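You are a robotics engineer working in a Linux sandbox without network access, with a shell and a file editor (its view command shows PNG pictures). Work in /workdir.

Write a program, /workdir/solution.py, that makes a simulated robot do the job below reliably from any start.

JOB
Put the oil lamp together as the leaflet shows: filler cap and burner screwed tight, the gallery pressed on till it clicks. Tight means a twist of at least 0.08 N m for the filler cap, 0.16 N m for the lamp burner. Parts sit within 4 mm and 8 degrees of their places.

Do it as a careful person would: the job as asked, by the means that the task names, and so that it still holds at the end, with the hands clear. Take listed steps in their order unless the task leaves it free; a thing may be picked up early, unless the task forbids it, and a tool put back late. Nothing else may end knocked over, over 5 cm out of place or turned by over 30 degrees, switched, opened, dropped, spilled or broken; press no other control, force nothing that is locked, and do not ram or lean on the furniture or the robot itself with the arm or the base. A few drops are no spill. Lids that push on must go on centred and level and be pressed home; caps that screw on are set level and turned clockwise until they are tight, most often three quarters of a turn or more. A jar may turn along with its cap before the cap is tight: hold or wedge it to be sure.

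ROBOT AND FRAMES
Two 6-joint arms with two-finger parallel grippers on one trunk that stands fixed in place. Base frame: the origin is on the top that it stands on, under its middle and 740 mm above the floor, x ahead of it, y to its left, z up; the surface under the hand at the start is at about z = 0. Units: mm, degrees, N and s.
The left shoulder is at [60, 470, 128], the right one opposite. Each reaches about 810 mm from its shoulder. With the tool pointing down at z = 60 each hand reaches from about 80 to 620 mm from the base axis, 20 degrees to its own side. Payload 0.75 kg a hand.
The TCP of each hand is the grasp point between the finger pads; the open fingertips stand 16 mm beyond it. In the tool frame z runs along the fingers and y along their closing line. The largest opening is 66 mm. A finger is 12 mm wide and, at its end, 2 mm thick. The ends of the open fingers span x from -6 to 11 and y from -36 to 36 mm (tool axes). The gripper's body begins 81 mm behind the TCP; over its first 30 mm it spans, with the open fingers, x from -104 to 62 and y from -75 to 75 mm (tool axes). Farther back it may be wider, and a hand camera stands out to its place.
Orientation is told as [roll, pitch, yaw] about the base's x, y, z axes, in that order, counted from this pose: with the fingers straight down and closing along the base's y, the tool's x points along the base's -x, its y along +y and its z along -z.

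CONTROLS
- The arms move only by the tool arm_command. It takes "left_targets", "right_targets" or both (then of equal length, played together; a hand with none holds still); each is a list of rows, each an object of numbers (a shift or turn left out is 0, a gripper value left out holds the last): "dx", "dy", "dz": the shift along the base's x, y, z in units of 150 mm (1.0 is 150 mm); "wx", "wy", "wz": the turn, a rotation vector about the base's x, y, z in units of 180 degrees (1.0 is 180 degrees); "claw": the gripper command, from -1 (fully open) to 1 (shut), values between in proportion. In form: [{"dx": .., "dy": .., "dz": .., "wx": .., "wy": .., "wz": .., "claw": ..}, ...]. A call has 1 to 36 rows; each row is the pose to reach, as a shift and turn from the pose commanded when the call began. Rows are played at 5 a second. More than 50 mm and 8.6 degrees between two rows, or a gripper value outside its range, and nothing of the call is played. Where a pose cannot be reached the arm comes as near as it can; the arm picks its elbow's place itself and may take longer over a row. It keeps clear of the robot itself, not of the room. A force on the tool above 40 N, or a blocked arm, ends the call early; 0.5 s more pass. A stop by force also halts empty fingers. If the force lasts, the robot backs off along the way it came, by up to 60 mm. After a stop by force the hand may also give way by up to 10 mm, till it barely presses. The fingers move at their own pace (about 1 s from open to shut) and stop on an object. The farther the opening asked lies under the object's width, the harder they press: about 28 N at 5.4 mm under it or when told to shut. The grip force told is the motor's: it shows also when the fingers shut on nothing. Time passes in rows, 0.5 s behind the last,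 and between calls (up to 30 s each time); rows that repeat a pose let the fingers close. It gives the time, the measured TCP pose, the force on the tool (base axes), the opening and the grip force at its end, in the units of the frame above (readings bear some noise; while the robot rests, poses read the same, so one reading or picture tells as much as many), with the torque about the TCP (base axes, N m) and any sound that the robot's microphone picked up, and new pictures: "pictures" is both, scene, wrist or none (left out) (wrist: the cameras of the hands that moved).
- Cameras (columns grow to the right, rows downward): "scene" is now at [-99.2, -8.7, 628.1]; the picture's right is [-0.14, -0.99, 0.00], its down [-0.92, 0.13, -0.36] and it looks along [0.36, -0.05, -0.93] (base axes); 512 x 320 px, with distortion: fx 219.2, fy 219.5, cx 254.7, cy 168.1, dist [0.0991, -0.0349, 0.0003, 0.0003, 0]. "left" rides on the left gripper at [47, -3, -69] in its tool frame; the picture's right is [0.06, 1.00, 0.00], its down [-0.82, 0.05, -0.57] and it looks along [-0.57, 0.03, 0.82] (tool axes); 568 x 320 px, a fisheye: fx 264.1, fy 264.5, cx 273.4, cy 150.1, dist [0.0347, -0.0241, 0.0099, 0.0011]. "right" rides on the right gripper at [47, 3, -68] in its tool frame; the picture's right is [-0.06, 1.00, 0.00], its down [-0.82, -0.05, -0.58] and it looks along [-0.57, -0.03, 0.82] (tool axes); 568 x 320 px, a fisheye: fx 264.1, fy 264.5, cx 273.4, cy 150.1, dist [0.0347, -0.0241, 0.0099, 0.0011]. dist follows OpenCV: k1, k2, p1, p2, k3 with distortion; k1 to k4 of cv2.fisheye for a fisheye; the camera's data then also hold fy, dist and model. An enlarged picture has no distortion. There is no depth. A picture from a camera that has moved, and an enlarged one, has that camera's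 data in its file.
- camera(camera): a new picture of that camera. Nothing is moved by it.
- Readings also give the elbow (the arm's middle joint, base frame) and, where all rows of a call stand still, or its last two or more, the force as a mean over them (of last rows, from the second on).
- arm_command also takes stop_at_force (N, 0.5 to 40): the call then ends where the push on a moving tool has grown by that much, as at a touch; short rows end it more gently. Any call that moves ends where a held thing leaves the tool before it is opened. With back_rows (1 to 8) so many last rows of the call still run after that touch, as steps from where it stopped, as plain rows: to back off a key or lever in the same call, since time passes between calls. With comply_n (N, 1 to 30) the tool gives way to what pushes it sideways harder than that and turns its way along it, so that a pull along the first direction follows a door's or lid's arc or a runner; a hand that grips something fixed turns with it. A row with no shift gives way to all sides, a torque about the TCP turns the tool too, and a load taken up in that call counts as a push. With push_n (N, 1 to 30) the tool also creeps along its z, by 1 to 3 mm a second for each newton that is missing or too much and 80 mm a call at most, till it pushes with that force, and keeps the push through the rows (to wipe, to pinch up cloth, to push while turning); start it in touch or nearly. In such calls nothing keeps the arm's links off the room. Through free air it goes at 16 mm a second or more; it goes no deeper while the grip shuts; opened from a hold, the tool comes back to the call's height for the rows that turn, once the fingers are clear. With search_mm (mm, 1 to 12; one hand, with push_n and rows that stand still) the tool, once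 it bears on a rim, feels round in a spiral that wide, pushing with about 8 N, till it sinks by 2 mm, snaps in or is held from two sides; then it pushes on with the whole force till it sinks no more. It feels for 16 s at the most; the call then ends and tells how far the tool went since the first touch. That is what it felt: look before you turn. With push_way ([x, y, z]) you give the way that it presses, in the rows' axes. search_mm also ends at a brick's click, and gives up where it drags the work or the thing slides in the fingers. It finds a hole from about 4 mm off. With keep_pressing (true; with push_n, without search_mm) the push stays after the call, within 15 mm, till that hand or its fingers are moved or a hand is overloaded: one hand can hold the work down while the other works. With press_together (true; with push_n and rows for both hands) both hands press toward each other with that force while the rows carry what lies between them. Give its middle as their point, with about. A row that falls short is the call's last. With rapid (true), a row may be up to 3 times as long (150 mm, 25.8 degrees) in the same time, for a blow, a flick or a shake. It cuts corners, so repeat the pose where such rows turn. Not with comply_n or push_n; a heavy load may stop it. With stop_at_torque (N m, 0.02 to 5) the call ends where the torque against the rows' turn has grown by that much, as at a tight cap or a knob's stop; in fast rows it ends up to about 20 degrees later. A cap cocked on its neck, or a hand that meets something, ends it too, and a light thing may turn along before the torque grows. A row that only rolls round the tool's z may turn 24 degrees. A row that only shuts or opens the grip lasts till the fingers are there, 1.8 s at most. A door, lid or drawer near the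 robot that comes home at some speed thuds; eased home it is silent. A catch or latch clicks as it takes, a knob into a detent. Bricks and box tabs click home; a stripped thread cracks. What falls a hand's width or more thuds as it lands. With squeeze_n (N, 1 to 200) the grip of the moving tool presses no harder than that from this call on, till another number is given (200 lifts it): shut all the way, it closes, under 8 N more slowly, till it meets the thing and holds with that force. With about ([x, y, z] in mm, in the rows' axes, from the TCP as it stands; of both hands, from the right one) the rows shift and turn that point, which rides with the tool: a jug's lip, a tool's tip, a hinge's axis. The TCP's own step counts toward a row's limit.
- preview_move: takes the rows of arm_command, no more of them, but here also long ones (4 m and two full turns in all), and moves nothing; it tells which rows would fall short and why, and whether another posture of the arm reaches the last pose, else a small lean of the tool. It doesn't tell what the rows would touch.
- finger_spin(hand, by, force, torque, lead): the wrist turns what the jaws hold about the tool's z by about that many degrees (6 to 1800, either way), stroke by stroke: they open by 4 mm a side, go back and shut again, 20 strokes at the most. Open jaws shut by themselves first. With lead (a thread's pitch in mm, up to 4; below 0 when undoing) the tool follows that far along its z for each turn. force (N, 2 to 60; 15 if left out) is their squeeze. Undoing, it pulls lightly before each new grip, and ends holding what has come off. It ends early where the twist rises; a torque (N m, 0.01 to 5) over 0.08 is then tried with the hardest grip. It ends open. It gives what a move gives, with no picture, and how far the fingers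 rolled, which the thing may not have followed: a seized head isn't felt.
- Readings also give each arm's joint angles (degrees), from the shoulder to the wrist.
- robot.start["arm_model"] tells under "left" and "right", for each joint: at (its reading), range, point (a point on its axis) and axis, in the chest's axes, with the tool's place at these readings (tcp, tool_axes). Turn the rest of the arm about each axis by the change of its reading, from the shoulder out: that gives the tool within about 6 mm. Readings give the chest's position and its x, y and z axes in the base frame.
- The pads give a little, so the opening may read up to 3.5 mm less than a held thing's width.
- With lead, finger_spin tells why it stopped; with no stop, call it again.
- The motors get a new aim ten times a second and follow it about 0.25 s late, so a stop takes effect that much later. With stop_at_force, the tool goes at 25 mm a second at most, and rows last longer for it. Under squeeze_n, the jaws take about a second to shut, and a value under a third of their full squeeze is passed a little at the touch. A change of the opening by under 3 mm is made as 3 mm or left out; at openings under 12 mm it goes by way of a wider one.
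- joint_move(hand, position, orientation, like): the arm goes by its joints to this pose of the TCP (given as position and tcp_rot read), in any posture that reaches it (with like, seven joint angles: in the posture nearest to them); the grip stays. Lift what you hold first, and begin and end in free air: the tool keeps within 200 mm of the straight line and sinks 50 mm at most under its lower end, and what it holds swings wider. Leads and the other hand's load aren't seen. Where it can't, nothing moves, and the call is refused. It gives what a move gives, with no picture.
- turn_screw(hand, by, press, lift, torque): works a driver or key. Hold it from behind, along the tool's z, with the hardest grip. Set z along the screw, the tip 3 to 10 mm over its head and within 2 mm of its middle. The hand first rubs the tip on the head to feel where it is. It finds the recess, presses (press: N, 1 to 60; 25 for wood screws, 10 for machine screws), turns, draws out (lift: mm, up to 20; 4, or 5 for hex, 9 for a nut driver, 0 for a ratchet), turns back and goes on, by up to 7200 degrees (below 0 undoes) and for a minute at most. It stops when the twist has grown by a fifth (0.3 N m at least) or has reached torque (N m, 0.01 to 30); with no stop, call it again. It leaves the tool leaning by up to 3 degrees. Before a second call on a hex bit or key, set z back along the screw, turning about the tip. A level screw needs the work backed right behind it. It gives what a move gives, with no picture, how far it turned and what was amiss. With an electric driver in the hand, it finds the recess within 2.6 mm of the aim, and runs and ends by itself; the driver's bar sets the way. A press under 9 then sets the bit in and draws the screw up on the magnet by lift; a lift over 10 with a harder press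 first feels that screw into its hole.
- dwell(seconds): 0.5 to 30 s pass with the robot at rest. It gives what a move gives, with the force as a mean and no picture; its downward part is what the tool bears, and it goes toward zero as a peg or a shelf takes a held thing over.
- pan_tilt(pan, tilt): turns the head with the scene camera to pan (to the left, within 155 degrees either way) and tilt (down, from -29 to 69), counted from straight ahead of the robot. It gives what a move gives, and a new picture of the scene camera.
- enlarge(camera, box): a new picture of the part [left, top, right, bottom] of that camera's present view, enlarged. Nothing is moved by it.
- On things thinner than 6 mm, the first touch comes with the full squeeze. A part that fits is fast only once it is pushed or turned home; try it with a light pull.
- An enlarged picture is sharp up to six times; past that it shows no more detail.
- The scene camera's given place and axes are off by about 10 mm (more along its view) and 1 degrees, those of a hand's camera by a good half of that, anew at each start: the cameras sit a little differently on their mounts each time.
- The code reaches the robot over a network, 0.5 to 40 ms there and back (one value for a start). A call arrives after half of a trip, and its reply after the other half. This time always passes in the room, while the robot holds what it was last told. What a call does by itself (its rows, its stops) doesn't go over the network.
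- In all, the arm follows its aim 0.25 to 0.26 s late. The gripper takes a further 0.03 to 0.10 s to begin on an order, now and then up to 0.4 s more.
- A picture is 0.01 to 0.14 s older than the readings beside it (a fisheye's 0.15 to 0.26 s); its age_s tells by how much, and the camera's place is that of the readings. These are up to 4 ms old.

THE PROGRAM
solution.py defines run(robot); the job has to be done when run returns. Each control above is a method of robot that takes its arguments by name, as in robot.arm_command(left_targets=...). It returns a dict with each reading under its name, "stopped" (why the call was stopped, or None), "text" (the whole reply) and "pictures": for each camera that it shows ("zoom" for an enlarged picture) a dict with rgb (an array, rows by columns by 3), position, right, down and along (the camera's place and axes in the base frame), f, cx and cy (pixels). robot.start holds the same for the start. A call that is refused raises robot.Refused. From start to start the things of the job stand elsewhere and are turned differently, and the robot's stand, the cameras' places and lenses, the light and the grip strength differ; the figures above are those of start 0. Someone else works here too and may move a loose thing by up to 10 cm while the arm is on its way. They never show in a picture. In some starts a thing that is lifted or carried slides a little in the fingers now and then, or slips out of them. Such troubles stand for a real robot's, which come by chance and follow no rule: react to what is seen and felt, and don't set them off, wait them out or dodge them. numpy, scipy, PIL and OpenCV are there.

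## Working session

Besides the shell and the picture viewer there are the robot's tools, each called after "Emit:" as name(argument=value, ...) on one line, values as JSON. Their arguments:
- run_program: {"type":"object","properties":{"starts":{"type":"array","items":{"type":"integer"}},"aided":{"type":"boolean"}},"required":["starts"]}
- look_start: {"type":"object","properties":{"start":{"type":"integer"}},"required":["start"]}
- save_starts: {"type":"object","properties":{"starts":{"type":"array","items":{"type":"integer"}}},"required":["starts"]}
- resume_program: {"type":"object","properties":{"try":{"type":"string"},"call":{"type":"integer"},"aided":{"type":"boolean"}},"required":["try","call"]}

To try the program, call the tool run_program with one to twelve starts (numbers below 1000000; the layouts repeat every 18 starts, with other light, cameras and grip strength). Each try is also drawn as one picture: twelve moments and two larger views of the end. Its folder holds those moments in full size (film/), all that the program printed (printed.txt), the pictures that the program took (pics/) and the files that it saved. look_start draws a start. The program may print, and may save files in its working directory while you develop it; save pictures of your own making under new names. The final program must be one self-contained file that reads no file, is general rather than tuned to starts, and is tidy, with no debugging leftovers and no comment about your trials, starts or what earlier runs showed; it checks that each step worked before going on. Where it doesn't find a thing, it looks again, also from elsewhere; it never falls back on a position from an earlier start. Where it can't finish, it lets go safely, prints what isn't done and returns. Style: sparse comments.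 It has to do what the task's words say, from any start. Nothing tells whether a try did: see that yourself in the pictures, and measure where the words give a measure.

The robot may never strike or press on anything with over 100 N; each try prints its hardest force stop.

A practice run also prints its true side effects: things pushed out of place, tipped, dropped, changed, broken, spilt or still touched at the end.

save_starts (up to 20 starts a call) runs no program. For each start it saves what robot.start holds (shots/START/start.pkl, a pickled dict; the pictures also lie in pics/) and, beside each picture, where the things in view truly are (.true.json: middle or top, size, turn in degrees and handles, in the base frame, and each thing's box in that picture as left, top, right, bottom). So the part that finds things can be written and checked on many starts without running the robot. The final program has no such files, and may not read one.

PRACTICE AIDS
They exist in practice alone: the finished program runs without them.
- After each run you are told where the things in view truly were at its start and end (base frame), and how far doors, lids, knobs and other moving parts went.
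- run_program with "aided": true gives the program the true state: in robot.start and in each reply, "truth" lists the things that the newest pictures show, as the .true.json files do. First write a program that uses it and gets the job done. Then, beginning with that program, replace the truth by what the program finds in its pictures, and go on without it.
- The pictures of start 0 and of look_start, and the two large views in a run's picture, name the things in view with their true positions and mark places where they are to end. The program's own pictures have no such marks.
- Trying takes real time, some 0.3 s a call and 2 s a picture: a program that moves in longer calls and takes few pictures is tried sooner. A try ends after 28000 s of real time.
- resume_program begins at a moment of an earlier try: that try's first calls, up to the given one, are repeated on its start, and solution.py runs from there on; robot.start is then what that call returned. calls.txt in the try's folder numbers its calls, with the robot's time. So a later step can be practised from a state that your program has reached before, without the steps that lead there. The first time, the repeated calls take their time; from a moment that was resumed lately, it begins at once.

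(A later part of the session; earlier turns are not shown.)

```bash
cd /workdir && cat src/65_find.py src/70_moves.py
```

```text
# ---------------------------------------------------------------- knowing the table

UNSEEN = {"parts": (Pose((300, 0, 80)), np.array([600, 420, 80])),
          "behind": (Pose((650, 200, 130)), np.array([150, 300, 135]))}
MAST_FOOT = Pose((0, 0, 20)), np.array([40, 40, 25])
LEAFLET_LEAN, LEAFLET_HEIGHT, WALL_BEHIND = 27.0, 297.0, 198.0

# Where a hand goes to search: first behind the mast and under the arms, where the head cannot see.
LOOKOUTS = [np.array([x, side * y, 0.0]) for x, y in ((-100, 110), (280, 420), (150, 170), (400, 170))
            for side in (1, -1)]


class Finding(Hands):
    def __init__(self, robot):
        super().__init__(robot)
        self.landmarks = {}
        self.sheer = {name: 0.6 if STUFF[name] == "pale" else 0.25 for name in SHAPES}

    @property
    def missing(self):
        return [name for name in SHAPES if name not in self.belief.value]

    def span(self, hand, point):
        return norm((point - self.belief.value[hand + " base"].p)[:2])

    def landmark(self, name, height):
        given, rays = self.landmarks[name]
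        return on_level(self.belief.eye("scene", given), rays, height)

    def furnish(self):
        """Place block, leaflet and wall from where the head saw them."""
        furniture = self.room.furniture = {}
        if "block" in self.landmarks:
            furniture["block"] = Pose(self.landmark("block", 10)), np.array([24, 24, 11])
        if "leaflet" in self.landmarks:
            foot = self.landmark("leaflet", 0)
            slope, x = np.polyfit(foot[:, 1], foot[:, 0], 1)
            left, right = foot[:, 1].max(), foot[:, 1].min()
            frame = Pose((x + slope * (left + right) / 2, (left + right) / 2, 0), about(2, -np.degrees(slope)))
            half = np.array([60, (left - right) / 2 + 8, LEAFLET_HEIGHT / 2 + 10])
            furniture["leaflet"] = frame @ Pose(R=about(1, LEAFLET_LEAN)) @ Pose(half * [1, 0, 1] - [3, 0, 15]), half
            furniture["wall"] = Pose(frame.p + X * (WALL_BEHIND + 500)), np.array([500, 2000, 2000])

    def overview(self, pan):
        self.turn_head(pan, 69)
        view = stitch([self.picture("scene", (u, v), 0.39) for u in (-0.37, 0.37) for v in (-0.5, -0.05, 0.4)])
        if pan:
            self.turn_head(0, 69)
        return view

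    def scan(self, view):
        """A picture's maps, with the leaflet, the wall and the known parts taken out."""
        B = self.belief
        self.pose("left")
        scan = Scan(view, B.eye(view.camera, view.given))
        if view.camera == "scene":
            foot = scan.leaflet()
            if foot is not None:
                self.landmarks.setdefault("leaflet", (view.given, view.rays(foot)))
        self.furnish()
        ground = scan.ground(np.dstack(np.meshgrid(*(np.arange(4, n, 8) for n in view.size))))
        sight = ground + (scan.eye.p - ground) * np.linspace(0.005, 1, 30)[:, None, None, None] ** 1.5
        for box in [MAST_FOOT] + [box for name, box in self.room.furniture.items() if name != "block"]:
            blocked = (box_distance(box, sight) < 0).any(0)
            scan.blank(cv2.resize(blocked.astype(np.uint8), tuple(view.size)) > 0)
        for name in B.parts:
            if (scan.eye.inv @ B.pose(name).p)[2] > HEIGHT[name]:
                scan.explain(name, B.pose(name))
        return scan

    def identify(self, view, tipped):
        """Find the missing parts in a picture; the large ones first, as they set the camera right."""
        B, scan = self.belief, self.scan(view)
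        large = [name for name in self.missing if name in ("stand", "shade")]
        for names in (large, [name for name in self.missing if name not in large] + ["block"]):
            found = scan.find(names, tipped)
            block = found.pop("block", None)
            if block and block.score > 1.3 and view.camera == "scene":
                self.landmarks.setdefault("block", (view.given, view.rays(scan.pixels(block.pose @ (Z * 10)))))
            for name, find in found.items():
                B.spot(view, name, find.pose)
            shares = self.observe(view) if found else {}
            for name in found:
                if shares.get(name, 0) < (0.48 if name == "chimney" else 0.6):
                    B.forget(name)
            scan.eye = B.eye(view.camera, view.given)
        self.furnish()

    def hand_views(self, points, distance):
        """Pictures from above these points, each by the nearer hand if it can; glass shows best at a slant."""
        def steepness(sight):
            liked = 0.75 if "chimney" in self.missing else 1
            return np.where(sight[:, 2] < -0.65, -3 * np.abs(sight[:, 2] + liked), -99)

        for point in points:
            for hand in sorted(SIDES, key=lambda hand: self.span(hand, point)):
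                self.park(OTHER[hand])
                if self.viewpoint(hand, point, distance, steepness):
                    yield self.picture_of(hand, [point], 0.6 * distance)
                    break

    def look_round(self, near):
        """Pictures to search, from ever farther afield."""
        for point in near:
            yield self.picture_of("scene", [point + Z * 30], 150)
        self.park_both()
        if near:
            yield self.overview(0)
        yield from self.hand_views(near + LOOKOUTS, 340)
        self.park_both()
        yield from map(self.overview, (0, 60, -60))
        glimpsed = [self.belief.last_seen[name] for name in self.missing if name in self.belief.last_seen]
        yield from self.hand_views([point + 70 * heading(a) for point in glimpsed for a in (0, 120, 240)], 340)

    def locate(self, near=(), fallen=False):
        """Find the missing parts. One that may have fallen is looked at again from close by, to tell how it lies."""
        B, names = self.belief, self.missing
        for view in self.look_round(list(near)) if names else ():
            self.identify(view, names if fallen else ["burner"])
            if not self.missing:
                break
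        if self.missing:
            raise Trouble(f"cannot find the {' or the '.join(self.missing)}")
        for name in names if fallen else ():
            pose = self.pose(name)
            for view in self.hand_views([pose @ (Z * HEIGHT[name] / 2)], 180 + HEIGHT[name]):
                B.forget(name)
                self.identify(view, [name])
                if self.missing:
                    B.put(name, pose, [8, 8, 0.5, 1, 1, 5])

    def follow_lamp(self):
        """Find the half-built lamp again after it has been moved."""
        B = self.belief
        B.doubt("stand", [45, 45, 0, 0, 0, 0])
        view = self.picture_of("scene", [self.pose("stand").p], 190)
        if max(self.observe(view, [name for name in B.parts if B.on_lamp(name)]).values(), default=0) < 0.5:
            raise Trouble("cannot see the lamp")

    def refresh(self):
        """Check from the head that the loose things are still in place, and find those that are not."""
        B = self.belief
        poses = {name: self.pose(name) for name in B.parts if B.parent[name] is None}
        view = self.picture_of("scene", [pose @ (Z * z) for pose in poses.values() for z in (0, 60)], 90)
        scan = Scan(view, self.eye("scene"))
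        bare = {name: scan.bare_share(name, pose) for name, pose in poses.items()}
        moved = [name for name in poses if bare[name] > self.sheer[name]
                 and (name != "chimney" or self.look("scene", name).get(name, 1) < 0.5)]
        for name in moved:
            if name == "stand" and B.on_lamp("font"):
                self.follow_lamp()
            else:
                B.forget(name)
                self.locate([poses[name].p])
            if norm(self.pose(name).p - poses[name].p) < 8:
                self.sheer[name] = bare[name] + 0.15
        if "block" in self.landmarks and scan.bare_share("block", Pose(self.landmark("block", 10) - 10 * Z)) > 0.5:
            del self.landmarks["block"]
            self.identify(self.overview(0), ())
        return bool(moved)

    def mark(self, name):
        """Learn how the font's filler or the ring's spokes are turned."""
        B = self.belief
        for camera in ("scene", *SIDES):
            if name in B.marked:
                return
            if camera in SIDES:
                self.park(OTHER[camera])
                if not self.viewpoint(camera, self.pose(name) @ (Z * HEIGHT[name]), 220, lambda s: -s[:, 2]):
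                    continue
            view = self.picture_of(camera, self.pose(name) @ part_balls(name)[:, :3], 20)
            if self.observe(view).get(name, 0) > 0.5:
                B.find_mark(view, name)
        if name not in B.marked:
            raise Trouble(f"cannot see how the {name} is turned")


# ---------------------------------------------------------------- picking up and putting down

Plan = namedtuple("Plan", "hand grip target")
YAWS = np.arange(-180, 180, 15.0)
STAND_OFF, LIFT = 55.0, 30.0
RAISING_TILTS = (66, 62, 70, 58, 50, 44, -44, -50, -54)
TIPPING_TILTS = (-135, -128, -140, -120, 135, 128)


def hold(name, tilt):
    return FROM_THE_FOOT.get(name, GRIPS[name]) if abs(tilt) > 100 else GRIPS[name]


def grip_pose(name, yaw, tilt):
    """The tool's pose in the frame of the part that it holds."""
    R, grip = tool_axes(yaw, tilt), hold(name, tilt)
    cos, sin = heading(tilt)[:2]
    corner = (14.5 - grip.depth) * (max(cos, 0) - 1) + max(8.3 * sin, -3 * sin)
    return Pose(Z * (grip.height + corner) - R @ (Z * grip.depth), R)


def backed(tool, distance):
    return tool.shifted(-distance * tool.axis)


def loose_opening(name, tilt=0):
    return min(FULL_OPEN, hold(name, tilt).width + 14) if name in GRIPS else 0.0


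def spun(pose):
    return [pose @ Pose(R=about(2, yaw)) for yaw in YAWS]


def laid_out(name, pose, spots):
    """A lying pose, moved to the first of these spots and turned every way."""
    middle = pose @ (Z * GRIPS[name].height) * [1, 1, 0]
    return [pose.turned(about(2, yaw), middle).shifted(spot - middle) for spot in spots[:20] for yaw in YAWS[::2]]


def indifferent(plan):
    return 0.0


class Moves(Finding):
    def __init__(self, robot):
        super().__init__(robot)
        self.snags = {hand: [] for hand in SIDES}
        self.origin = None

    def seat(self, name):
        return self.pose(SEATS[name].on) @ Pose(SEATS[name].at)

    def lying(self, name):
        return 30 < angle(self.pose(name).axis, Z) < 150

    def inverted(self, name):
        return angle(self.pose(name).axis, Z) >= 150

    def merits(self, hand, name, tools, rise, tilt=0, patience=np.inf):
        """How well the hand can come, go and rise at these poses; less where it has failed before."""
        p, R = np.array([t.p for t in tools]), np.array([t.R for t in tools])
        stops = [p, p - R[..., 2] * STAND_OFF / 2, p - R[..., 2] * STAND_OFF, p + Z * rise]
        q = np.array([self.belief.joints(hand, at, R) for at in stops])
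        room = slack(q).min(0)
        room[~(np.ptp(q, axis=0).max(1) < 70)] = -99
        clear = np.full(len(p), -99.0)
        if (room > 3).any():
            clear[room > 3] = np.min([self.room.clearance(hand, each[room > 3], loose_opening(name, tilt), skip=[name],
                                                          tips=False, alone=True) for each in q], 0)
        stretch = np.nan_to_num(q[..., 2].min(0))
        snagged = np.zeros(len(p))
        for snag in self.snags[hand]:
            snagged += (np.linalg.norm(p - snag.p, axis=1) < 40) * ramp(np.einsum("nij,ij->n", R, snag.R), 2.7, 3)
        merit = room.clip(0, 20) / 20 + clear.clip(0, 20) / 10 + stretch.clip(0, 55) / 30 - snagged
        return np.where((clear > 3) & (snagged < patience), merit, -np.inf)

    def grips(self, name, part, tilt):
        yaws = np.arange(-180, 180, 60.0) if name == "ring" else YAWS
        if 30 < angle(part.axis, Z) < 150:
            yaws = bearing(part.R.T @ Z) + np.array([0, 180, 14, -14, 166, -166])
        return [grip_pose(name, yaw, tilt) for yaw in yaws]

    def reach(self, hand, name, part, tilts, rise=LIFT):
        """The merit of the best grip on a part at this pose."""
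        return max(self.merits(hand, name, [part @ grip for grip in self.grips(name, part, tilt)], rise).max()
                   for tilt in tilts)

    def handiest(self, name, grips, liking=indifferent):
        """The hand, and the one of these poses on a part, that suit best."""
        part, found = self.pose(name), []
        for hand, arm in self.arms.items():
            for grip, merit in zip(grips, self.merits(hand, name, [part @ grip for grip in grips], 0)):
                if merit > -np.inf:
                    plan = Plan(hand, grip, part)
                    found.append((merit + liking(plan) - np.abs(self.joints(hand, part @ grip) - arm.q).max() / 300, plan))
        if not found:
            raise Trouble(f"no way to reach the {name}")
        return max(found, key=lambda f: f[0])[1]

    def plans(self, name, targets, rise, tilts, liking):
        """Ways to take a part to one of the targets, the best first."""
        part, found = self.pose(name), []
        for hand in SIDES if targets else ():
            for rank, tilt in enumerate(tilts):
                grips = self.grips(name, part, tilt)
                take = self.merits(hand, name, [part @ grip for grip in grips], LIFT, tilt, patience=1.4)
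                if take.max() == -np.inf:
                    continue
                ends = [target @ grip for target in targets for grip in self.grips(name, target, tilt)]
                put = self.merits(hand, name, ends, rise, tilt)
                starts = {i: self.joints(hand, part @ grips[i]) for i in np.argsort(-take)[:12] if take[i] > -np.inf}
                goals = {j: self.joints(hand, ends[j]) for j in np.argsort(-put)[:24] if put[j] > -np.inf}
                for i, j in product(starts, goals):
                    plan = Plan(hand, grips[i], ends[j] @ grips[i].inv)
                    turn = np.abs(goals[j] - starts[i]).max()
                    found.append((take[i] + put[j] + liking(plan) - 0.25 * rank - turn / 300, plan))
        return [plan for _, plan in sorted(found, key=lambda f: -f[0])]

    def choose(self, name, targets, rise, tilts, liking=indifferent):
        """The best plan with a clear way for the load."""
        part = self.pose(name)
        for plan in self.plans(name, targets, rise, tilts, liking)[:30]:
            start, goal = (self.joints(plan.hand, (pose @ plan.grip).shifted(Z * up))
                           for pose, up in ((part, self.lift(name)), (plan.target, rise)))
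            load = [(name, plan.grip.inv)]
            if self.room.route(plan.hand, start, goal, GRIPS[name].width, load, alone=True) is not None:
                return plan
        return None

    def sight(self, hand, name):
        """Look at a part that the hand is about to touch."""
        B, before = self.belief, self.pose(name)
        loose, turn = "stand" if B.on_lamp(name) else name, 3 * self.lying(name)
        B.doubt(loose, [1, 1, 0, 0, 0, 0] if B.on_lamp(name) else [2, 2, 0, 0, 0, turn])
        view = self.picture_of(hand, before @ part_balls(name)[:, :3], 20)
        if self.observe_anew(view, B.parts, name, [14, 14, turn, 3 * turn, 3 * turn, 4 * turn]).get(name, 0) < 0.45:
            if not B.on_lamp(name):
                B.forget(name)
            raise Trouble(f"the {name} is not where it was")
        if norm(self.pose(name).p - before.p) > 12:
            raise Trouble(f"the {name} has shifted")

    def reach_for(self, name, plan, opening, run_up=18):
        """Bring the hand to a short way before its place on a part. Returns that place."""
        hand = plan.hand
        self.park(OTHER[hand])
        self.travel(hand, backed(self.pose(name) @ plan.grip, STAND_OFF), FULL_OPEN)
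        if not self.belief.on_lamp(name) and self.refresh():
            raise Trouble("things have been moved")
        self.sight(hand, name)
        goal = self.pose(name) @ plan.grip
        self.approach(hand, goal, goal.axis, run_up, opening=opening)
        self.sight(hand, name)
        return self.pose(name) @ plan.grip

    def close_on(self, hand, name):
        B, arm = self.belief, self.arms[hand]
        arm.settle(0.0, squeeze_n=200)
        self.origin = self.pose(name)
        held = self.pose(hand).inv @ self.origin
        grip = hold(name, angle(held.axis, -Z))
        if abs(arm.opening + 1.5 - grip.width) > 3.5:
            raise Trouble(f"the fingers missed the {name}")
        middle = held @ (Z * grip.height)
        held = held.turned(swing(held.axis, held.axis * [1, 0, 1]), middle).shifted(-middle * Y)
        B.put(name, held, spread(held, middle, [0.8, 0.4, 0.8], [SWAY[name], 0.8, 0.8]), hand)

    def grasp(self, name, plan):
        goal = self.reach_for(name, plan, loose_opening(name, angle(plan.grip.axis, -Z)))
        if self.creep(plan.hand, goal, goal.axis) > 4:
            raise Trouble(f"the fingers caught on the way to the {name}")
        self.close_on(plan.hand, name)

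    def lift(self, name):
        """How far a part has to rise to be clear of the table and of all that it lies on or round."""
        points = self.pose(name) @ part_balls(name)[:, :3]
        middle = points.mean(0)
        width = np.linalg.norm((points - middle)[:, :2], axis=1).max()
        tops = [(self.pose(other) @ (Z * HEIGHT[other]))[2] for other in self.belief.parts
                if other != name and norm((self.pose(other).p - middle)[:2]) < RADIUS[other] + width - 3]
        return max([LIFT] + [top + 10 - points[:, 2].min() for top in tops])

    def take(self, name, plan):
        self.grasp(name, plan)
        self.arms[plan.hand].load = GRIPS[name].mass
        self.glide(plan.hand, self.pose(plan.hand).shifted(Z * self.lift(name)), 8)
        self.check_grip(plan.hand, name)

    def grips_still(self, hand, name):
        return self.arms[hand].opening > GRIPS[name].width - 8

    def check_grip(self, hand, name):
        if not self.grips_still(hand, name):
            raise Trouble(f"the {name} slipped out")

    def look_at_held(self, view, name, names):
        """Update from a picture, allowing for the part having slid or swung in the fingers."""
        B = self.belief
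        held = B.value[name]
        pinch = held @ (Z * hold(name, angle(held.axis, -Z)).height)
        B.doubt(name, spread(held, pinch, [0.8, 0.2, 0.8], [0.2 + SWAY[name] / 3, 1.5, 0.4]))
        return self.observe_anew(view, names, name, spread(held, pinch, [4, 0.4, 4], [2 + SWAY[name], 7, 1])).get(name, 0)

    def carry(self, name, targets, rise, liking=indifferent):
        """Carry a held part to hover over the target that suits its grip best. Returns that target."""
        hand, grip = self.belief.parent[name], self.belief.value[name].inv
        arm = self.arms[hand]
        self.park(OTHER[hand])
        goals = [self.joints(hand, (target @ grip).shifted(Z * rise)) for target in targets]
        merit = self.merits(hand, name, [target @ grip for target in targets], rise)
        for i in np.flatnonzero(merit > -np.inf):
            merit[i] += liking(Plan(hand, grip, targets[i])) - np.abs(goals[i] - arm.q).max() / 300
        for i in np.argsort(-merit)[:min(12, (merit > -np.inf).sum())]:
            if self.room.route(hand, arm.q, goals[i], arm.opening, self.carried(hand)) is not None:
                self.travel(hand, goals[i])
                self.check_grip(hand, name)
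                return targets[i]
        raise Trouble(f"no way to carry the {name}")

    def over(self, name, target, height):
        """The tool's pose that holds the part at this height over the target, unturned."""
        part = self.pose(name)
        return Pose(target.p + Z * height, swing(part.axis, target.axis) @ part.R) @ self.belief.value[name].inv

    def gap(self, name, target):
        """Sideways miss, height and tilt of a part against the target."""
        local = target.inv @ self.pose(name)
        return norm(local.p[:2]), local.p[2], angle(local.axis, Z)

    def let_go(self, hand):
        self.arms[hand].settle(min(FULL_OPEN, self.arms[hand].opening + 15))
        self.arms[hand].load = 0.0

    def back_off(self, hand):
        self.glide(hand, backed(self.pose(hand), STAND_OFF), 8)

    def set_down(self, name, targets):
        B, hand = self.belief, self.belief.parent[name]
        target = self.carry(name, targets, LIFT)
        self.look_at_held(self.picture_of(hand, self.pose(name) @ part_balls(name)[:, :3]), name, B.parts)
        self.approach(hand, self.over(name, target, 0), -Z, 8)
        self.creep(hand, self.over(name, target, -2.5), -Z, B.value[name].p)
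        self.check_grip(hand, name)
        pose = self.pose(name)
        self.let_go(hand)
        B.put(name, Pose(np.r_[pose.p[:2], target.p[2]], swing(pose.axis, target.axis) @ pose.R),
              [2, 2, 0.5, 1, 1, 4] if self.lying(name) else [1.5, 1.5, 0.01, 0.01, 0.01, 2])
        self.back_off(hand)

    def spots(self, name):
        """Bare places on the table, the roomy and near ones first."""
        grid = np.array([(x, y, 0) for x in range(90, 540, 30) for y in range(-330, 331, 30)], float)
        free = self.room.free(grid, name) - RADIUS[name]
        order = np.argsort(np.linalg.norm(grid - self.pose(name).p, axis=1) / 12 - free.clip(0, 70))
        found = []
        for spot in grid[order[free[order] > 25]]:
            if all(norm(spot - other) > 50 for other in found):
                found.append(spot)
        return found

    def put_aside(self, name):
        """Stand a held part on the table, or else put it back where it was taken from."""
        try:
            self.set_down(name, [pose for spot in self.spots(name)[:8] for pose in spun(Pose(spot))])
        except Trouble:
            if not self.belief.holder(name) or not self.grips_still(self.belief.holder(name), name):
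                raise
            self.set_down(name, [self.origin])

    def relay(self, name, tilts, rise):
        """Bring a part one step nearer to standing where a hand can take it to its seat."""
        part, spots = self.pose(name), self.spots(name)
        hands = [hand for hand in SIDES if self.reach(hand, name, self.seat(name), tilts, rise) > -np.inf]
        if not hands:
            raise Trouble(f"no hand reaches the {name}'s place")
        ways = [([Pose(spot) for spot in spots], RAISING_TILTS if self.lying(name) else LEANS, hands, tilts[:1])]
        if self.inverted(name):
            ways = [(laid_out(name, rest, spots), TIPPING_TILTS, SIDES, (62, 46)) for rest in rests(name)
                    if abs(rest.axis[2]) < 0.6]
        elif self.lying(name):
            lying = laid_out(name, part, spots)
            turning = angle(part.axis, Z) + np.array([-10, 0, -20, 10, -30, 20, 30, -40, 40, 50])
            ways.append((lying, turning, SIDES, (62, 46)))
            if all(self.reach(hand, name, part, turning[:1]) <= 3 for hand in SIDES):
                ways.append((lying, turning, SIDES, turning[:1]))
        for poses, now, hands, then in ways:
            suited = (pose for pose in poses if any(self.reach(hand, name, pose, then) > 3 for hand in hands))
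            for batch in iter(lambda: list(islice(suited, 12)), []):
                plan = self.choose(name, batch, LIFT, now)
                if plan is not None:
                    self.take(name, plan)
                    return self.set_down(name, spun(plan.target) if plan.target.axis[2] > 0.99 else [plan.target])
        self.snags = {hand: [] for hand in SIDES}
        raise Trouble(f"no way to take the {name}")
```

```bash
cd /workdir && cat src/75_fit.py src/80_job.py
```

```text
# ---------------------------------------------------------------- fitting and screwing

Screw = namedtuple("Screw", "twist press")
SCREWS = {"cap": Screw(0.08, 3), "burner": Screw(0.16, 12)}
WRIST_DRAG = 0.05
FINGERTIP = np.array([3.5, 0, 14.5])


class Fitting(Moves):
    def liking(self, name):
        """What else speaks for a plan: room to turn a screw, or a filler that is easy to get at."""
        def winding(plan):
            return min(SIDES[plan.hand] * self.joints(plan.hand, plan.target @ plan.grip)[5], 0) / 100

        def filler(plan):
            at = plan.target @ np.array(SEATS["cap"].at)
            return -min(max(self.span(hand, at), 460) / 30 + detour[hand] for hand in SIDES)

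        if name == "font":
            detour = {hand: 2 * (self.reach(hand, "cap", self.pose("cap"), (0,)) == -np.inf) for hand in SIDES}
            return filler
        return winding if name in SCREWS else indifferent

    def fetch(self, name):
        """Pick a part up so that it can go on its seat."""
        tilts, rise = (0,) if name in SCREWS else GRIPS[name].tilts, SEATS[name].clear + 20
        for _ in range(5):
            self.refresh()
            now = tilts
            if self.lying(name) or self.inverted(name):
                now = () if self.inverted(name) or name in SCREWS or name in MARKS else RAISING_TILTS[::-1]
            elif name in MARKS:
                self.mark(name)
            plan = self.choose(name, [self.seat(name)], rise, now, self.liking(name))
            if plan is not None:
                return self.take(name, plan)
            self.relay(name, tilts, rise)
        raise Trouble(f"no way to take the {name}")

    def look_at_joint(self, camera, name):
        """Enlarge the place where a part meets its seat. Returns the share of the part's edges found."""
        B, part, seat = self.belief, self.pose(name), self.seat(name)
        radius = 30 if name == "ring" else RADIUS[name]
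        rim = np.array([radius * heading(a) for a in range(0, 360, 30)])
        points = np.vstack([part @ rim, part @ (rim + Z * min(HEIGHT[name], 60)), seat @ (rim - Z * 5)])
        B.doubt("stand", [0.3, 0.3, 0, 0, 0, 0])
        if B.on_lamp("font"):
            B.doubt("font", [0.3, 0.3, 0, 0, 0, 0.3])
        view, names = self.picture_of(camera, points, 14), [n for n in B.parts if n == name or B.on_lamp(n)]
        if name == "chimney" and camera == B.holder(name):
            # Seen end on, the glass has no edges that can be told from the lamp's behind it.
            return self.observe(view, [n for n in names if n != name]).get("gallery", 0)
        if B.holder(name):
            return self.look_at_held(view, name, names)
        return self.observe(view, names).get(name, 0)

    def watch(self, hand, name):
        """Bring the free hand to see the joint from the side that the working hand's camera judges worst."""
        other, point = OTHER[hand], self.seat(name) @ (Z * (SEATS[name].entry + 8))
        ray = unit((point - self.eye(hand).p) * [1, 1, 0])
        return self.viewpoint(other, point, 140 + RADIUS[name], lambda s: s[:, 2] + np.abs(np.cross(s, ray)[:, 2]))

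    def insert(self, name):
        """Carry a held part over its seat, measure from two sides how it stands there, and lower it."""
        hand, seat = self.belief.parent[name], SEATS[name]
        self.carry(name, spun(self.seat(name)), seat.clear + 20, self.liking(name))
        self.look_at_joint(hand, name)
        cameras = (hand, OTHER[hand]) if self.watch(hand, name) else (hand,)

        def measure():
            self.check_grip(hand, name)
            if max([self.look_at_joint(camera, name) for camera in cameras]) < 0.4:
                raise Trouble(f"cannot make out the {name} in the fingers")

        if seat.clear > seat.entry:
            self.approach(hand, self.over(name, self.seat(name), seat.clear), -Z, 12)
            measure()
        aside = np.zeros(3)
        for _ in range(4):
            self.approach(hand, self.over(name, self.seat(name), seat.entry).shifted(aside), -Z, 12)
            measure()
            self.creep(hand, self.over(name, self.seat(name), -3).shifted(aside), -Z, self.belief.value[name].p)
            measure()
            miss = self.pose(name).p - self.seat(name).p
            if self.gap(name, self.seat(name))[1] <= seat.rest:
                return
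            # It has caught on a rim: aim a little the other way, and after that round about.
            aside = seat.play * unit(about(2, 120) @ aside if aside.any() else -miss * [1, 1, 0])
            self.arms[hand].settle()
            self.glide(hand, self.pose(hand).shifted(Z * max(5, seat.entry + 12 - miss[2])), 6)
        raise Trouble(f"the {name} caught on the way down")

    def release(self, hand, name):
        """Let go of a part that sits on its seat."""
        local = self.pose(SEATS[name].on).inv @ self.pose(name)
        self.let_go(hand)
        at = np.r_[SEATS[name].at[:2], local.p[2]]
        self.belief.put(name, Pose(at, swing(local.axis, Z) @ local.R), [0.2, 0.2, 1, 0.3, 0.3, 1], SEATS[name].on)

    def twist(self, hand):
        return -float(self.arms[hand].reading("torque") @ self.arms[hand].pose.axis)

    def roll_room(self, hand, name):
        """How far the wrist is free to roll clockwise, and back."""
        arm = self.arms[hand]
        room = []
        for way in (-arm.side, arm.side):
            q = arm.q + np.arange(5, 350, 5.0)[:, None] * way * np.eye(6)[5]
            free = (np.abs(q[:, 5]) < 167) & (
                self.room.clearance(hand, q, loose_opening(name), skip=[name], tips=False) > 3)
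            room.append(5.0 * np.argmin(free))
        return room

    def regrip(self, hand, name):
        """Open, roll back, and take the part again on its axis."""
        arm = self.arms[hand]
        self.release(hand, name)
        self.park(OTHER[hand])
        back = self.roll_room(hand, name)[1]
        for _ in range(2 if back else 0):
            arm.roll(-back / 2, 20)
        grip = grip_pose(name, bearing(-(self.pose(name).inv @ self.pose(hand)).R[:, 0]), 0)
        self.approach(hand, self.pose(name) @ grip, -Z, 8)
        if self.look_at_joint(hand, name) < 0.35:
            raise Trouble(f"the {name} is not on its thread")
        self.creep(hand, self.pose(name) @ grip, -Z)
        self.close_on(hand, name)

    def press(self, hand, force):
        arm, step = self.arms[hand], 0.5
        for _ in range(10):
            arm.send([np.r_[-Z * step, 0, 0, 0]] * 5)
            missing = force - arm.reading("wrist_force")[2]
            if missing < 1:
                return
            step = np.clip(missing / 1.5, 1, 5)

    def stroke(self, hand, name):
        """Turn the held part clockwise as far as the wrist goes. Returns whether its twist rose."""
        arm, span = self.arms[hand], self.roll_room(hand, name)[0] - 25
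        for _ in range(2 if span > 0 else 0):
            self.press(hand, SCREWS[name].press)
            stopped = arm.roll(span / 2, 8, stop_at_torque=0.12)
            if stopped:
                return "torque" in stopped
        return False

    def tighten(self, hand, name, extra):
        """Turn on in small plain steps, since a stop lets the wrist spring back. Returns the twist borne."""
        arm, screw, most = self.arms[hand], SCREWS[name], 0.0
        self.press(hand, screw.press + extra)
        start = arm.pose.p
        for _ in range(5):
            arm.roll(5, 2.5)
            self.link.call("dwell", seconds=0.5)
            most = max(most, self.twist(hand) - WRIST_DRAG)
            if most > screw.twist + 0.07 or norm((arm.pose.p - start)[:2]) > 2.5:
                break
            if arm.reading("wrist_force")[2] < screw.press + extra - 3:
                self.press(hand, screw.press + extra)
        print(f"The {name} bore a twist of {most:.2f} N m.")
        return most

    def screw(self, name):
        """Screw a part on, till it has borne its twist in two grips running. Returns the hand."""
        B = self.belief
        if not B.holder(name):
            self.grasp(name, self.handiest(name, self.grips(name, self.pose(name), 0), self.liking(name)))
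        hand, firm, weak = B.parent[name], 0, 0
        self.arms[hand].load = 0.0
        if name == "burner":
            B.ignored.add("cap")
            B.marked.discard("font")
        try:
            if angle(self.pose(hand).axis, -Z) > 3 or norm(B.value[name].p[:2]) > 2.5:
                self.regrip(hand, name)
            for _ in range(16):
                if firm or self.stroke(hand, name):
                    bore = self.tighten(hand, name, min(2 * weak, 6)) > SCREWS[name].twist + (0.04 if weak < 3 else 0.01)
                    firm, weak = (firm + 1, weak) if bore else (0, weak + 1)
                if firm == 2:
                    return hand
                self.regrip(hand, name)
            raise Trouble(f"the {name} does not get tight")
        finally:
            if B.holder(name):
                self.release(hand, name)

    def snap(self, name):
        """Press the gallery down by its inner shoulder with both fingertips, till it clicks. Returns the hand."""
        shoulder = Z * SEATS["chimney"].at[2]
        grips = [Pose(shoulder - R @ FINGERTIP, R) for yaw in YAWS for tilt in (0, 12) for R in [tool_axes(yaw, tilt)]]
        plan = self.handiest(name, grips, lambda plan: -angle(plan.grip.axis, -Z) / 15)
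        hand, arm = plan.hand, self.arms[plan.hand]
        goal = self.reach_for(name, plan, 27.5, 34)
        if self.creep(hand, goal.shifted(-3 * Z), -Z, FINGERTIP) > 7:
            raise Trouble(f"the fingertips caught on the way into the {name}")
        for _ in range(16):
            if "snap" in self.link.heard or arm.reading("wrist_force")[2] > 36 or arm.send([np.r_[-3 * Z, 0, 0, 0]]):
                break
        arm.settle()
        return hand


# ---------------------------------------------------------------- the job

UPRIGHT_REACH = 550.0
FAULTS = (Trouble, ArithmeticError, LookupError, ValueError, cv2.error)


class Job(Fitting):
    def get_bearings(self):
        """Find the parts, and learn from them how arms and cameras truly stand."""
        self.room.furniture = UNSEEN
        self.park_both()
        for pan in (0, 25, -25):
            if len(self.missing) > 2 or "leaflet" not in self.landmarks:
                self.identify(self.overview(pan), ["burner"])
        if len(self.belief.parts) < 4:
            raise Trouble("cannot find the parts")
        for hand in SIDES:
            self.park(OTHER[hand])
            self.calibrate(hand)
            self.furnish()
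        self.locate()

    def draw_stand_near(self):
        """Screwing needs an upright hand over the lamp; if none reaches that far, draw the stand a little nearer."""
        def far(point):
            return min(self.span(hand, point) for hand in SIDES)

        self.refresh()
        stand = self.pose("stand")
        spots = np.array([stand.p + r * heading(a) for r in (0, 20, 30, 40) for a in YAWS])
        goal = min(spots[self.room.free(spots, "stand") > RADIUS["stand"] + 10], key=far, default=stand.p)
        if far(stand.p) < UPRIGHT_REACH or far(goal) > far(stand.p) - 10:
            return
        way = unit(goal - stand.p)
        hooks = [stand.inv @ Pose(stand.p + 48 * way + 30 * Z, tool_axes(bearing(way) + yaw)) for yaw in (90, -90)]
        plan = self.handiest("stand", hooks)
        hand, hook = plan.hand, self.reach_for("stand", plan, 0.0)
        self.creep(hand, hook, -Z)
        self.creep(hand, hook.shifted(goal - stand.p + 14 * way), way, push=15)
        self.belief.value["stand"] = Pose(goal, stand.R)
        self.belief.doubt("stand", [6, 6, 0, 0, 0, 0])
        self.glide(hand, self.pose(hand).shifted(-8 * way), 4)
        self.back_off(hand)
        self.look("scene", "stand")

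    def check_seat(self, hand, name):
        """See that a part which has been let go sits in its place."""
        B, seat = self.belief, SEATS[name]
        placed = Pose(seat.at, B.value[name].R)
        B.put(name, placed, [0.7, 0.7, 1.5, 1.5, 1.5, 1], seat.on)
        view = self.picture_of(hand, self.pose(name) @ part_balls(name)[:, :3], 20)
        names = [n for n in B.parts if B.on_lamp(n)]
        share = self.observe_anew(view, names, name, [4, 4, 8, 5, 5, 0]).get(name, 0)
        miss, height, tilt = self.gap(name, self.seat(name))
        fast = name in SCREWS or name == "gallery"
        if share < 0.4 and not fast:
            B.forget(name)
            raise Trouble(f"the {name} is not on the lamp")
        if (miss > 3 or abs(height) > 3 or tilt > 6) and not fast:
            B.put(name, self.pose(name), [1, 1, 1, 2, 2, 1])
            raise Trouble(f"the {name} sits {miss:.0f} mm aside, {height:.0f} mm high and {tilt:.0f} degrees askew")
        B.put(name, placed, [0.3, 0.3, 0.3, 0.2, 0.2, 1], seat.on)
        if height > 3:
            raise Trouble(f"the {name} still stands {height:.0f} mm high")

    def attempt(self, name, holds):
        """Take a part on from wherever it has got to."""
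        B = self.belief
        self.locate([B.last_seen[name] for name in self.missing], fallen=True)
        if holds >= 2:
            self.put_aside(name)
        if B.parent[name] is None:
            self.fetch(name)
        hand = B.holder(name)
        if hand:
            self.link.heard = ""
            self.insert(name)
            if name not in SCREWS:
                self.release(hand, name)
                self.back_off(hand)
        if name in SCREWS:
            hand = self.screw(name)
            self.back_off(hand)
        if name == "gallery" and "snap" not in self.link.heard:
            hand = self.snap(name)
            self.back_off(hand)
            if "snap" not in self.link.heard:
                raise Trouble("the gallery did not click")
        self.check_seat(hand or "scene", name)

    def withdraw(self, hand):
        """Get a hand out of a tight place: up with what it holds, else open and back along its fingers."""
        B, arm = self.belief, self.arms[hand]
        arm.settle()
        for name, _ in self.carried(hand):
            if self.grips_still(hand, name):
                miss, height, _ = self.gap(name, self.seat(name))
                rise = SEATS[name].clear + 15 - height if miss < 30 else LIFT - self.pose(name).p[2]
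                if rise > 2:
                    self.glide(hand, self.pose(hand).shifted(Z * rise), 6)
                return
            B.forget(name)
            arm.load = 0.0
        if arm.reading("finger_force") > 5:
            arm.settle(min(FULL_OPEN, arm.opening + 16))
        if self.room.clearance(hand, arm.q, arm.opening)[0] < 20 or self.pose(hand).p[2] < 60:
            self.back_off(hand)

    def recover(self):
        for hand in SIDES:
            self.snags[hand].append(self.pose(hand))
            try:
                self.withdraw(hand)
            except FAULTS as trouble:
                print(f"The {hand} hand could not draw back: {trouble}.")

    def persist(self, step, tries):
        for left in reversed(range(tries)):
            try:
                return step()
            except FAULTS as trouble:
                if not left:
                    raise
                print(f"Trying again: {trouble}.")
                self.recover()

    def mount(self, name):
        holds = 0

        def step():
            nonlocal holds
            holds = holds % 2 + 1 if name in self.belief.value and self.belief.holder(name) else 0
            self.attempt(name, holds)

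        self.persist(step, 8)
        print(f"The {name} is on.")

    def leave(self):
        """Put down whatever is held, and take the hands away."""
        self.recover()
        for hand in SIDES:
            for name, _ in self.carried(hand):
                try:
                    self.put_aside(name)
                except FAULTS as trouble:
                    print(f"The {name} could not be put aside: {trouble}.")
        self.persist(self.park_both, 2)

    def assemble(self):
        left = list(SEATS)
        try:
            self.persist(self.get_bearings, 2)
            self.persist(self.draw_stand_near, 3)
            while left:
                self.mount(left[0])
                left.pop(0)
        except FAULTS as trouble:
            print(f"Giving up: {trouble}.")
        finally:
            print(f"Not put on: {', '.join(left)}." if left else "The lamp is put together.")
            try:
                self.leave()
            except FAULTS as trouble:
                print(f"The hands could not be taken away: {trouble}.")


def run(robot):
    Job(robot).assemble()
```

```bash
cd /workdir && cat dev/log.py dev/m2.py dev/harness.py; ls runs/047_start20 | head -30; grep -n -v '>>' runs/047_start20/printed.txt | cut -c1-220 | head -40; grep -n '>>' runs/047_start20/printed.txt | head -5 | cut -c1-300
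```

```text
import sys,re,numpy as np
from scipy.spatial.transform import Rotation
run,lo,hi=sys.argv[1],int(sys.argv[2]),int(sys.argv[3]); n=0; flt=sys.argv[4] if len(sys.argv)>4 else ''
for l in open(f'/workdir/runs/{run}/calls.log'):
    m=re.match(r'(\d+) ',l)
    if m: n=int(m[1])
    if lo<=n<=hi:
        l=l.rstrip().replace("arm_command {'left_targets': ",'L').replace("arm_command {'right_targets': ",'R').replace(', ',',').replace('[]','').replace("'",'').replace('; the commanded pose is now the measured one','')
        if 'enlarge' in l: continue
        if re.search(flt,l): print(l[:230])
import sys,cv2,numpy as np,glob
# m2.py width run:ov[,ov|a-b|glob] ...
w=int(sys.argv[1]); ims=[]
for a in sys.argv[2:]:
    run,items=a.split(':'); run=glob.glob(f'/workdir/runs/{run.replace("_","_start")}')[0]
    for it in items.split(','):
        if it[0].isdigit() and '.' not in it:
            lo,_,hi=it.partition('-'); fs=[f'{run}/ov/{i:03d}.jpg' for i in range(int(lo),int(hi or lo)+1)]
        else: fs=sorted(glob.glob(f'{run}/{it}'))
        for f in fs:
            im=cv2.imread(f)
            if im is None: continue
            s=w/max(im.shape[:2]); im=cv2.resize(im,None,fx=s,fy=s,interpolation=cv2.INTER_AREA if s<1 else cv2.INTER_CUBIC); cv2.putText(im,f.split('/')[-1][:-4],(2,im.shape[0]-5),0,.5,(0,255,255)); ims.append(im)
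n=max(1,min(len(ims),1500//w)); rows=[]
for j in range(0,len(ims),n):
    r=ims[j:j+n]; h=max(i.shape[0] for i in r); row=np.zeros((h,n*w,3),np.uint8)
    for k,i in enumerate(r): row[:i.shape[0],k*w:k*w+i.shape[1]]=i
    rows.append(row)
cv2.imwrite('/workdir/pics/a.png',np.vstack(rows))
import sys,os,pickle,time,copy
import lib
from lib import *
np.set_printoptions(precision=1,suppress=True,linewidth=200)
SPY=[None]
class Spy:
    def __init__(s,robot,n=0):
        SPY[0]=s
        s.r=robot; s.start=robot.start; s.Refused=robot.Refused; s.n=n; s.truth={}; s.note(robot.start); s.f=open('calls.log','w'); s.last=robot.start
    def note(s,r):
        for t in r.get('truth') or []: s.truth[t['name'].split()[-1]]=t
    def __getattr__(s,name):
        def call(**k):
            r=getattr(s.r,name)(**k); s.note(r)
            s.n+=1
            h=k.get('hand') or ('left' if 'left_targets' in k else 'right' if 'right_targets' in k else None)
            o={a:(len(b) if 'targets' in a else b) for a,b in k.items() if a!='box'}
            extra=[l for l in r['text'].split('\n') if not l.startswith(('left_','right_','left joints','right joints','chest','head pan','time:','pictures','truth')) and l.strip()] if 'time' in r else ''
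            if name=='dwell': extra=[f'{a[0]} F{r[a+"_wrist_force"][2]} T{r[a+"_torque"][2]}' for a in ('left','right')]
            print(s.n,name,o,*([r['time'],r[h+'_position'],r[h+'_tcp_rot'],'F',r[h+'_wrist_force'],'T',r[h+'_torque'],'o',r[h+'_opening'],r[h+'_finger_force']] if h else []),extra,file=s.f,flush=True)
            s.extra=extra
            if extra and name!='dwell' and 'torque grew' not in extra[0] and 'left the tool' not in extra[0] and extra!=['heard: snap']: print('   >>',s.n,name,' | '.join(extra)[:400])
            return r
        return call
_play=Arm.play
def play(s,path,*a,**k):
    b,l=s.q,s.lead.copy(); r=_play(s,path,*a,**k)
    if not r and not k.get('touching'): pickle.dump((s.name,b,l,np.array(path),s.q,s.lead.copy(),s.load),open('moves.pkl','ab'))
    return r
Arm.play=play
def overlay(B,v,names,shares):
    im=v.rgb.copy(); eye=B.eye(v.camera,v.given)
    for n in names:
        P,T=B.outline(v,n,7)
        for p in v.pixels((eye.inv@B.pose(n))@P): cv2.circle(im,tuple(np.round(p*8).astype(int)),7,(255,0,255) if shares.get(n,0)>=.4 else (255,0,0),-1,cv2.LINE_AA,3)
    cv2.putText(im,' '.join(f'{a[:3]}{b*100:.0f}' for a,b in shares.items()),(2,14),0,.45,(255,255,0))
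    return im
def make(Base):
  class Dev(Base):
    nov=0; keep=True
    def observe(s,v,names=None,**k):
        B=s.belief; os.makedirs('ov',exist_ok=True); s.nov+=1
        if s.keep:
            o=copy.copy(v); del o.layers,o.tint; o._grain=None; o._blurred={}
            pickle.dump((o,names,dict(B.value),dict(B.parent),dict(B.slot),B.P.copy(),dict(B.posture),(B.mount,set(B.marked),set(B.ignored)),{a:b for a,b in s.link.state.items() if a!='pictures'}),open(f'ov/{s.nov:03d}.pkl','wb'))
        sh=super().observe(v,names,**k)
        cv2.imwrite(f'ov/{s.nov:03d}.jpg',overlay(B,v,B.parts if names is None else names,sh)[...,::-1])
        print(f'   ov{s.nov} {v.camera} f{v.f:.0f}',' '.join(f'{a[:3]}{b*100:.0f}' for a,b in sh.items()),file=s.link.robot.f,flush=True)
        return sh
    def from_truth(s,head=102):
        T=s.link.robot.truth
        for n in SHAPES:
            if n in T and n!='burner': s.belief.put(n,Pose(np.r_[T[n]['centre'][:2],0]),[1,1,.01,.01,.01,.01])
        t=T['block']; s.room.furniture.append((Pose(t['centre'],about(2,t['yaw'])),np.array(t['size'])/2))
        t=T['leaflet']; s.room.furniture.append((Pose(t['centre'],about(2,t['yaw'])),np.array(t['size'])/2))
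        t=T['burner']; R=about(2,head)@about(1,t['tilt']); s.belief.put('burner',Pose(np.array(t['centre'])-34*R[:,2],R),[3,3,1,1,1,5])
    def say(s,h,tag=''):
        a=s.arms[h]; p=s.pose(h); print(f'[{s.link.robot.n}] {tag}',p.p,'tilt %.1f'%angle(p.axis,-Z),'F',a.reading('wrist_force'),'T',a.reading('torque').round(2).tolist(),'o',a.opening,a.reading('finger_force'))
    def true(s,*names):
        r=s.link.call('camera',camera='scene'); T=s.link.robot.truth
        for n in names:
            t=T[n]; est=''
            if n in s.belief.value: p=s.pose(n); est=f"est {p@(Z*HEIGHT[n]/2)} tilt {angle(p.axis,Z):.1f}"
            print('   truth',n,t['centre'],'yaw',t['yaw'],'tilt',t['tilt'],t['foot_top_z'],est)
    def checkpoint(s,name):
        spy=s.link.robot; s.link.robot=None
        pickle.dump((s.__dict__,spy.n,spy.truth),open(f'ck_{name}.pkl','wb')); s.link.robot=spy; print('CHECKPOINT',name,'call',spy.n,'time',s.link.state['time'])
    @classmethod
    def resume(c,robot,path):
        s=c.__new__(c); d,n,T=pickle.load(open('/workdir/runs/'+path,'rb')); s.__dict__.update(d); s.link.robot=Spy(robot,n); s.link.robot.truth={**T,**s.link.robot.truth}
        s.link.state.update({k:v for k,v in robot.start.items() if k!='pictures'})
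        for a in s.arms.values():
            if 'aim' not in a.__dict__: a.aim=forward(a.side,a.q+a.give(a.q)[0]+a.__dict__.pop('lead'))
        return s
  return Dev
calls.log
calls.txt
ck_burner.pkl
ck_cap.pkl
ck_font.pkl
drop1_font.pkl
drop2_cap.pkl
drop3_burner.pkl
film
film.png
moves.pkl
ov
pics
printed.txt
solution.py
1:DROP font d74 z48 -> r112 t16 z[-2.0, 93.0] [59]
2:   oracle share 0.81 t15
3:DROP cap d52 z91 -> r128 t0 z[0.0, 15.0] [146]
4:   oracle share 0.97 t1
5:DROP burner d47 z87 -> r160 t109 z[-29.0, 57.0] [285]
6:   oracle share 0.81 t108
7:~[319] stopped in row 25 (right hand): the held thing left the tool.
9:~[398] stopped in row 10 (right hand): the arm was blocked (upper arm on something outside).
22:~[421] stopped in row 9 (right hand): the arm was blocked (upper arm on something outside).
35:~[444] stopped in row 9 (right hand): the arm was blocked (upper arm on something outside).
48:~[467] stopped in row 9 (right hand): the arm was blocked (upper arm on something outside).
61:~[490] stopped in row 9 (right hand): the arm was blocked (upper arm on something outside).
74:   FAIL burner stopped in row 9 (right hand): the arm was blocked (upper arm on something outside); the commanded pose is now the measured one 513 83
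8:   >> 398 arm_command the right upper arm leant on something, up to 85 N | hardest press of base, trunk or arm so far: 78 N | stops so far: 1 | stopped in row 10 (right hand): the arm was blocked (upper arm on something outside); the commanded pose is now the measured one
10:   >> 399 arm_command the right upper arm leant on something, up to 19 N | hardest press of base, trunk or arm so far: 78 N | stops so far: 1
11:   >> 400 arm_command the right upper arm leant on something, up to 5 N | hardest press of base, trunk or arm so far: 78 N | stops so far: 1
12:   >> 402 arm_command the right upper arm leant on something, up to 5 N | hardest press of base, trunk or arm so far: 78 N | stops so far: 1
13:   >> 403 pan_tilt hardest press of base, trunk or arm so far: 78 N | stops so far: 1
```

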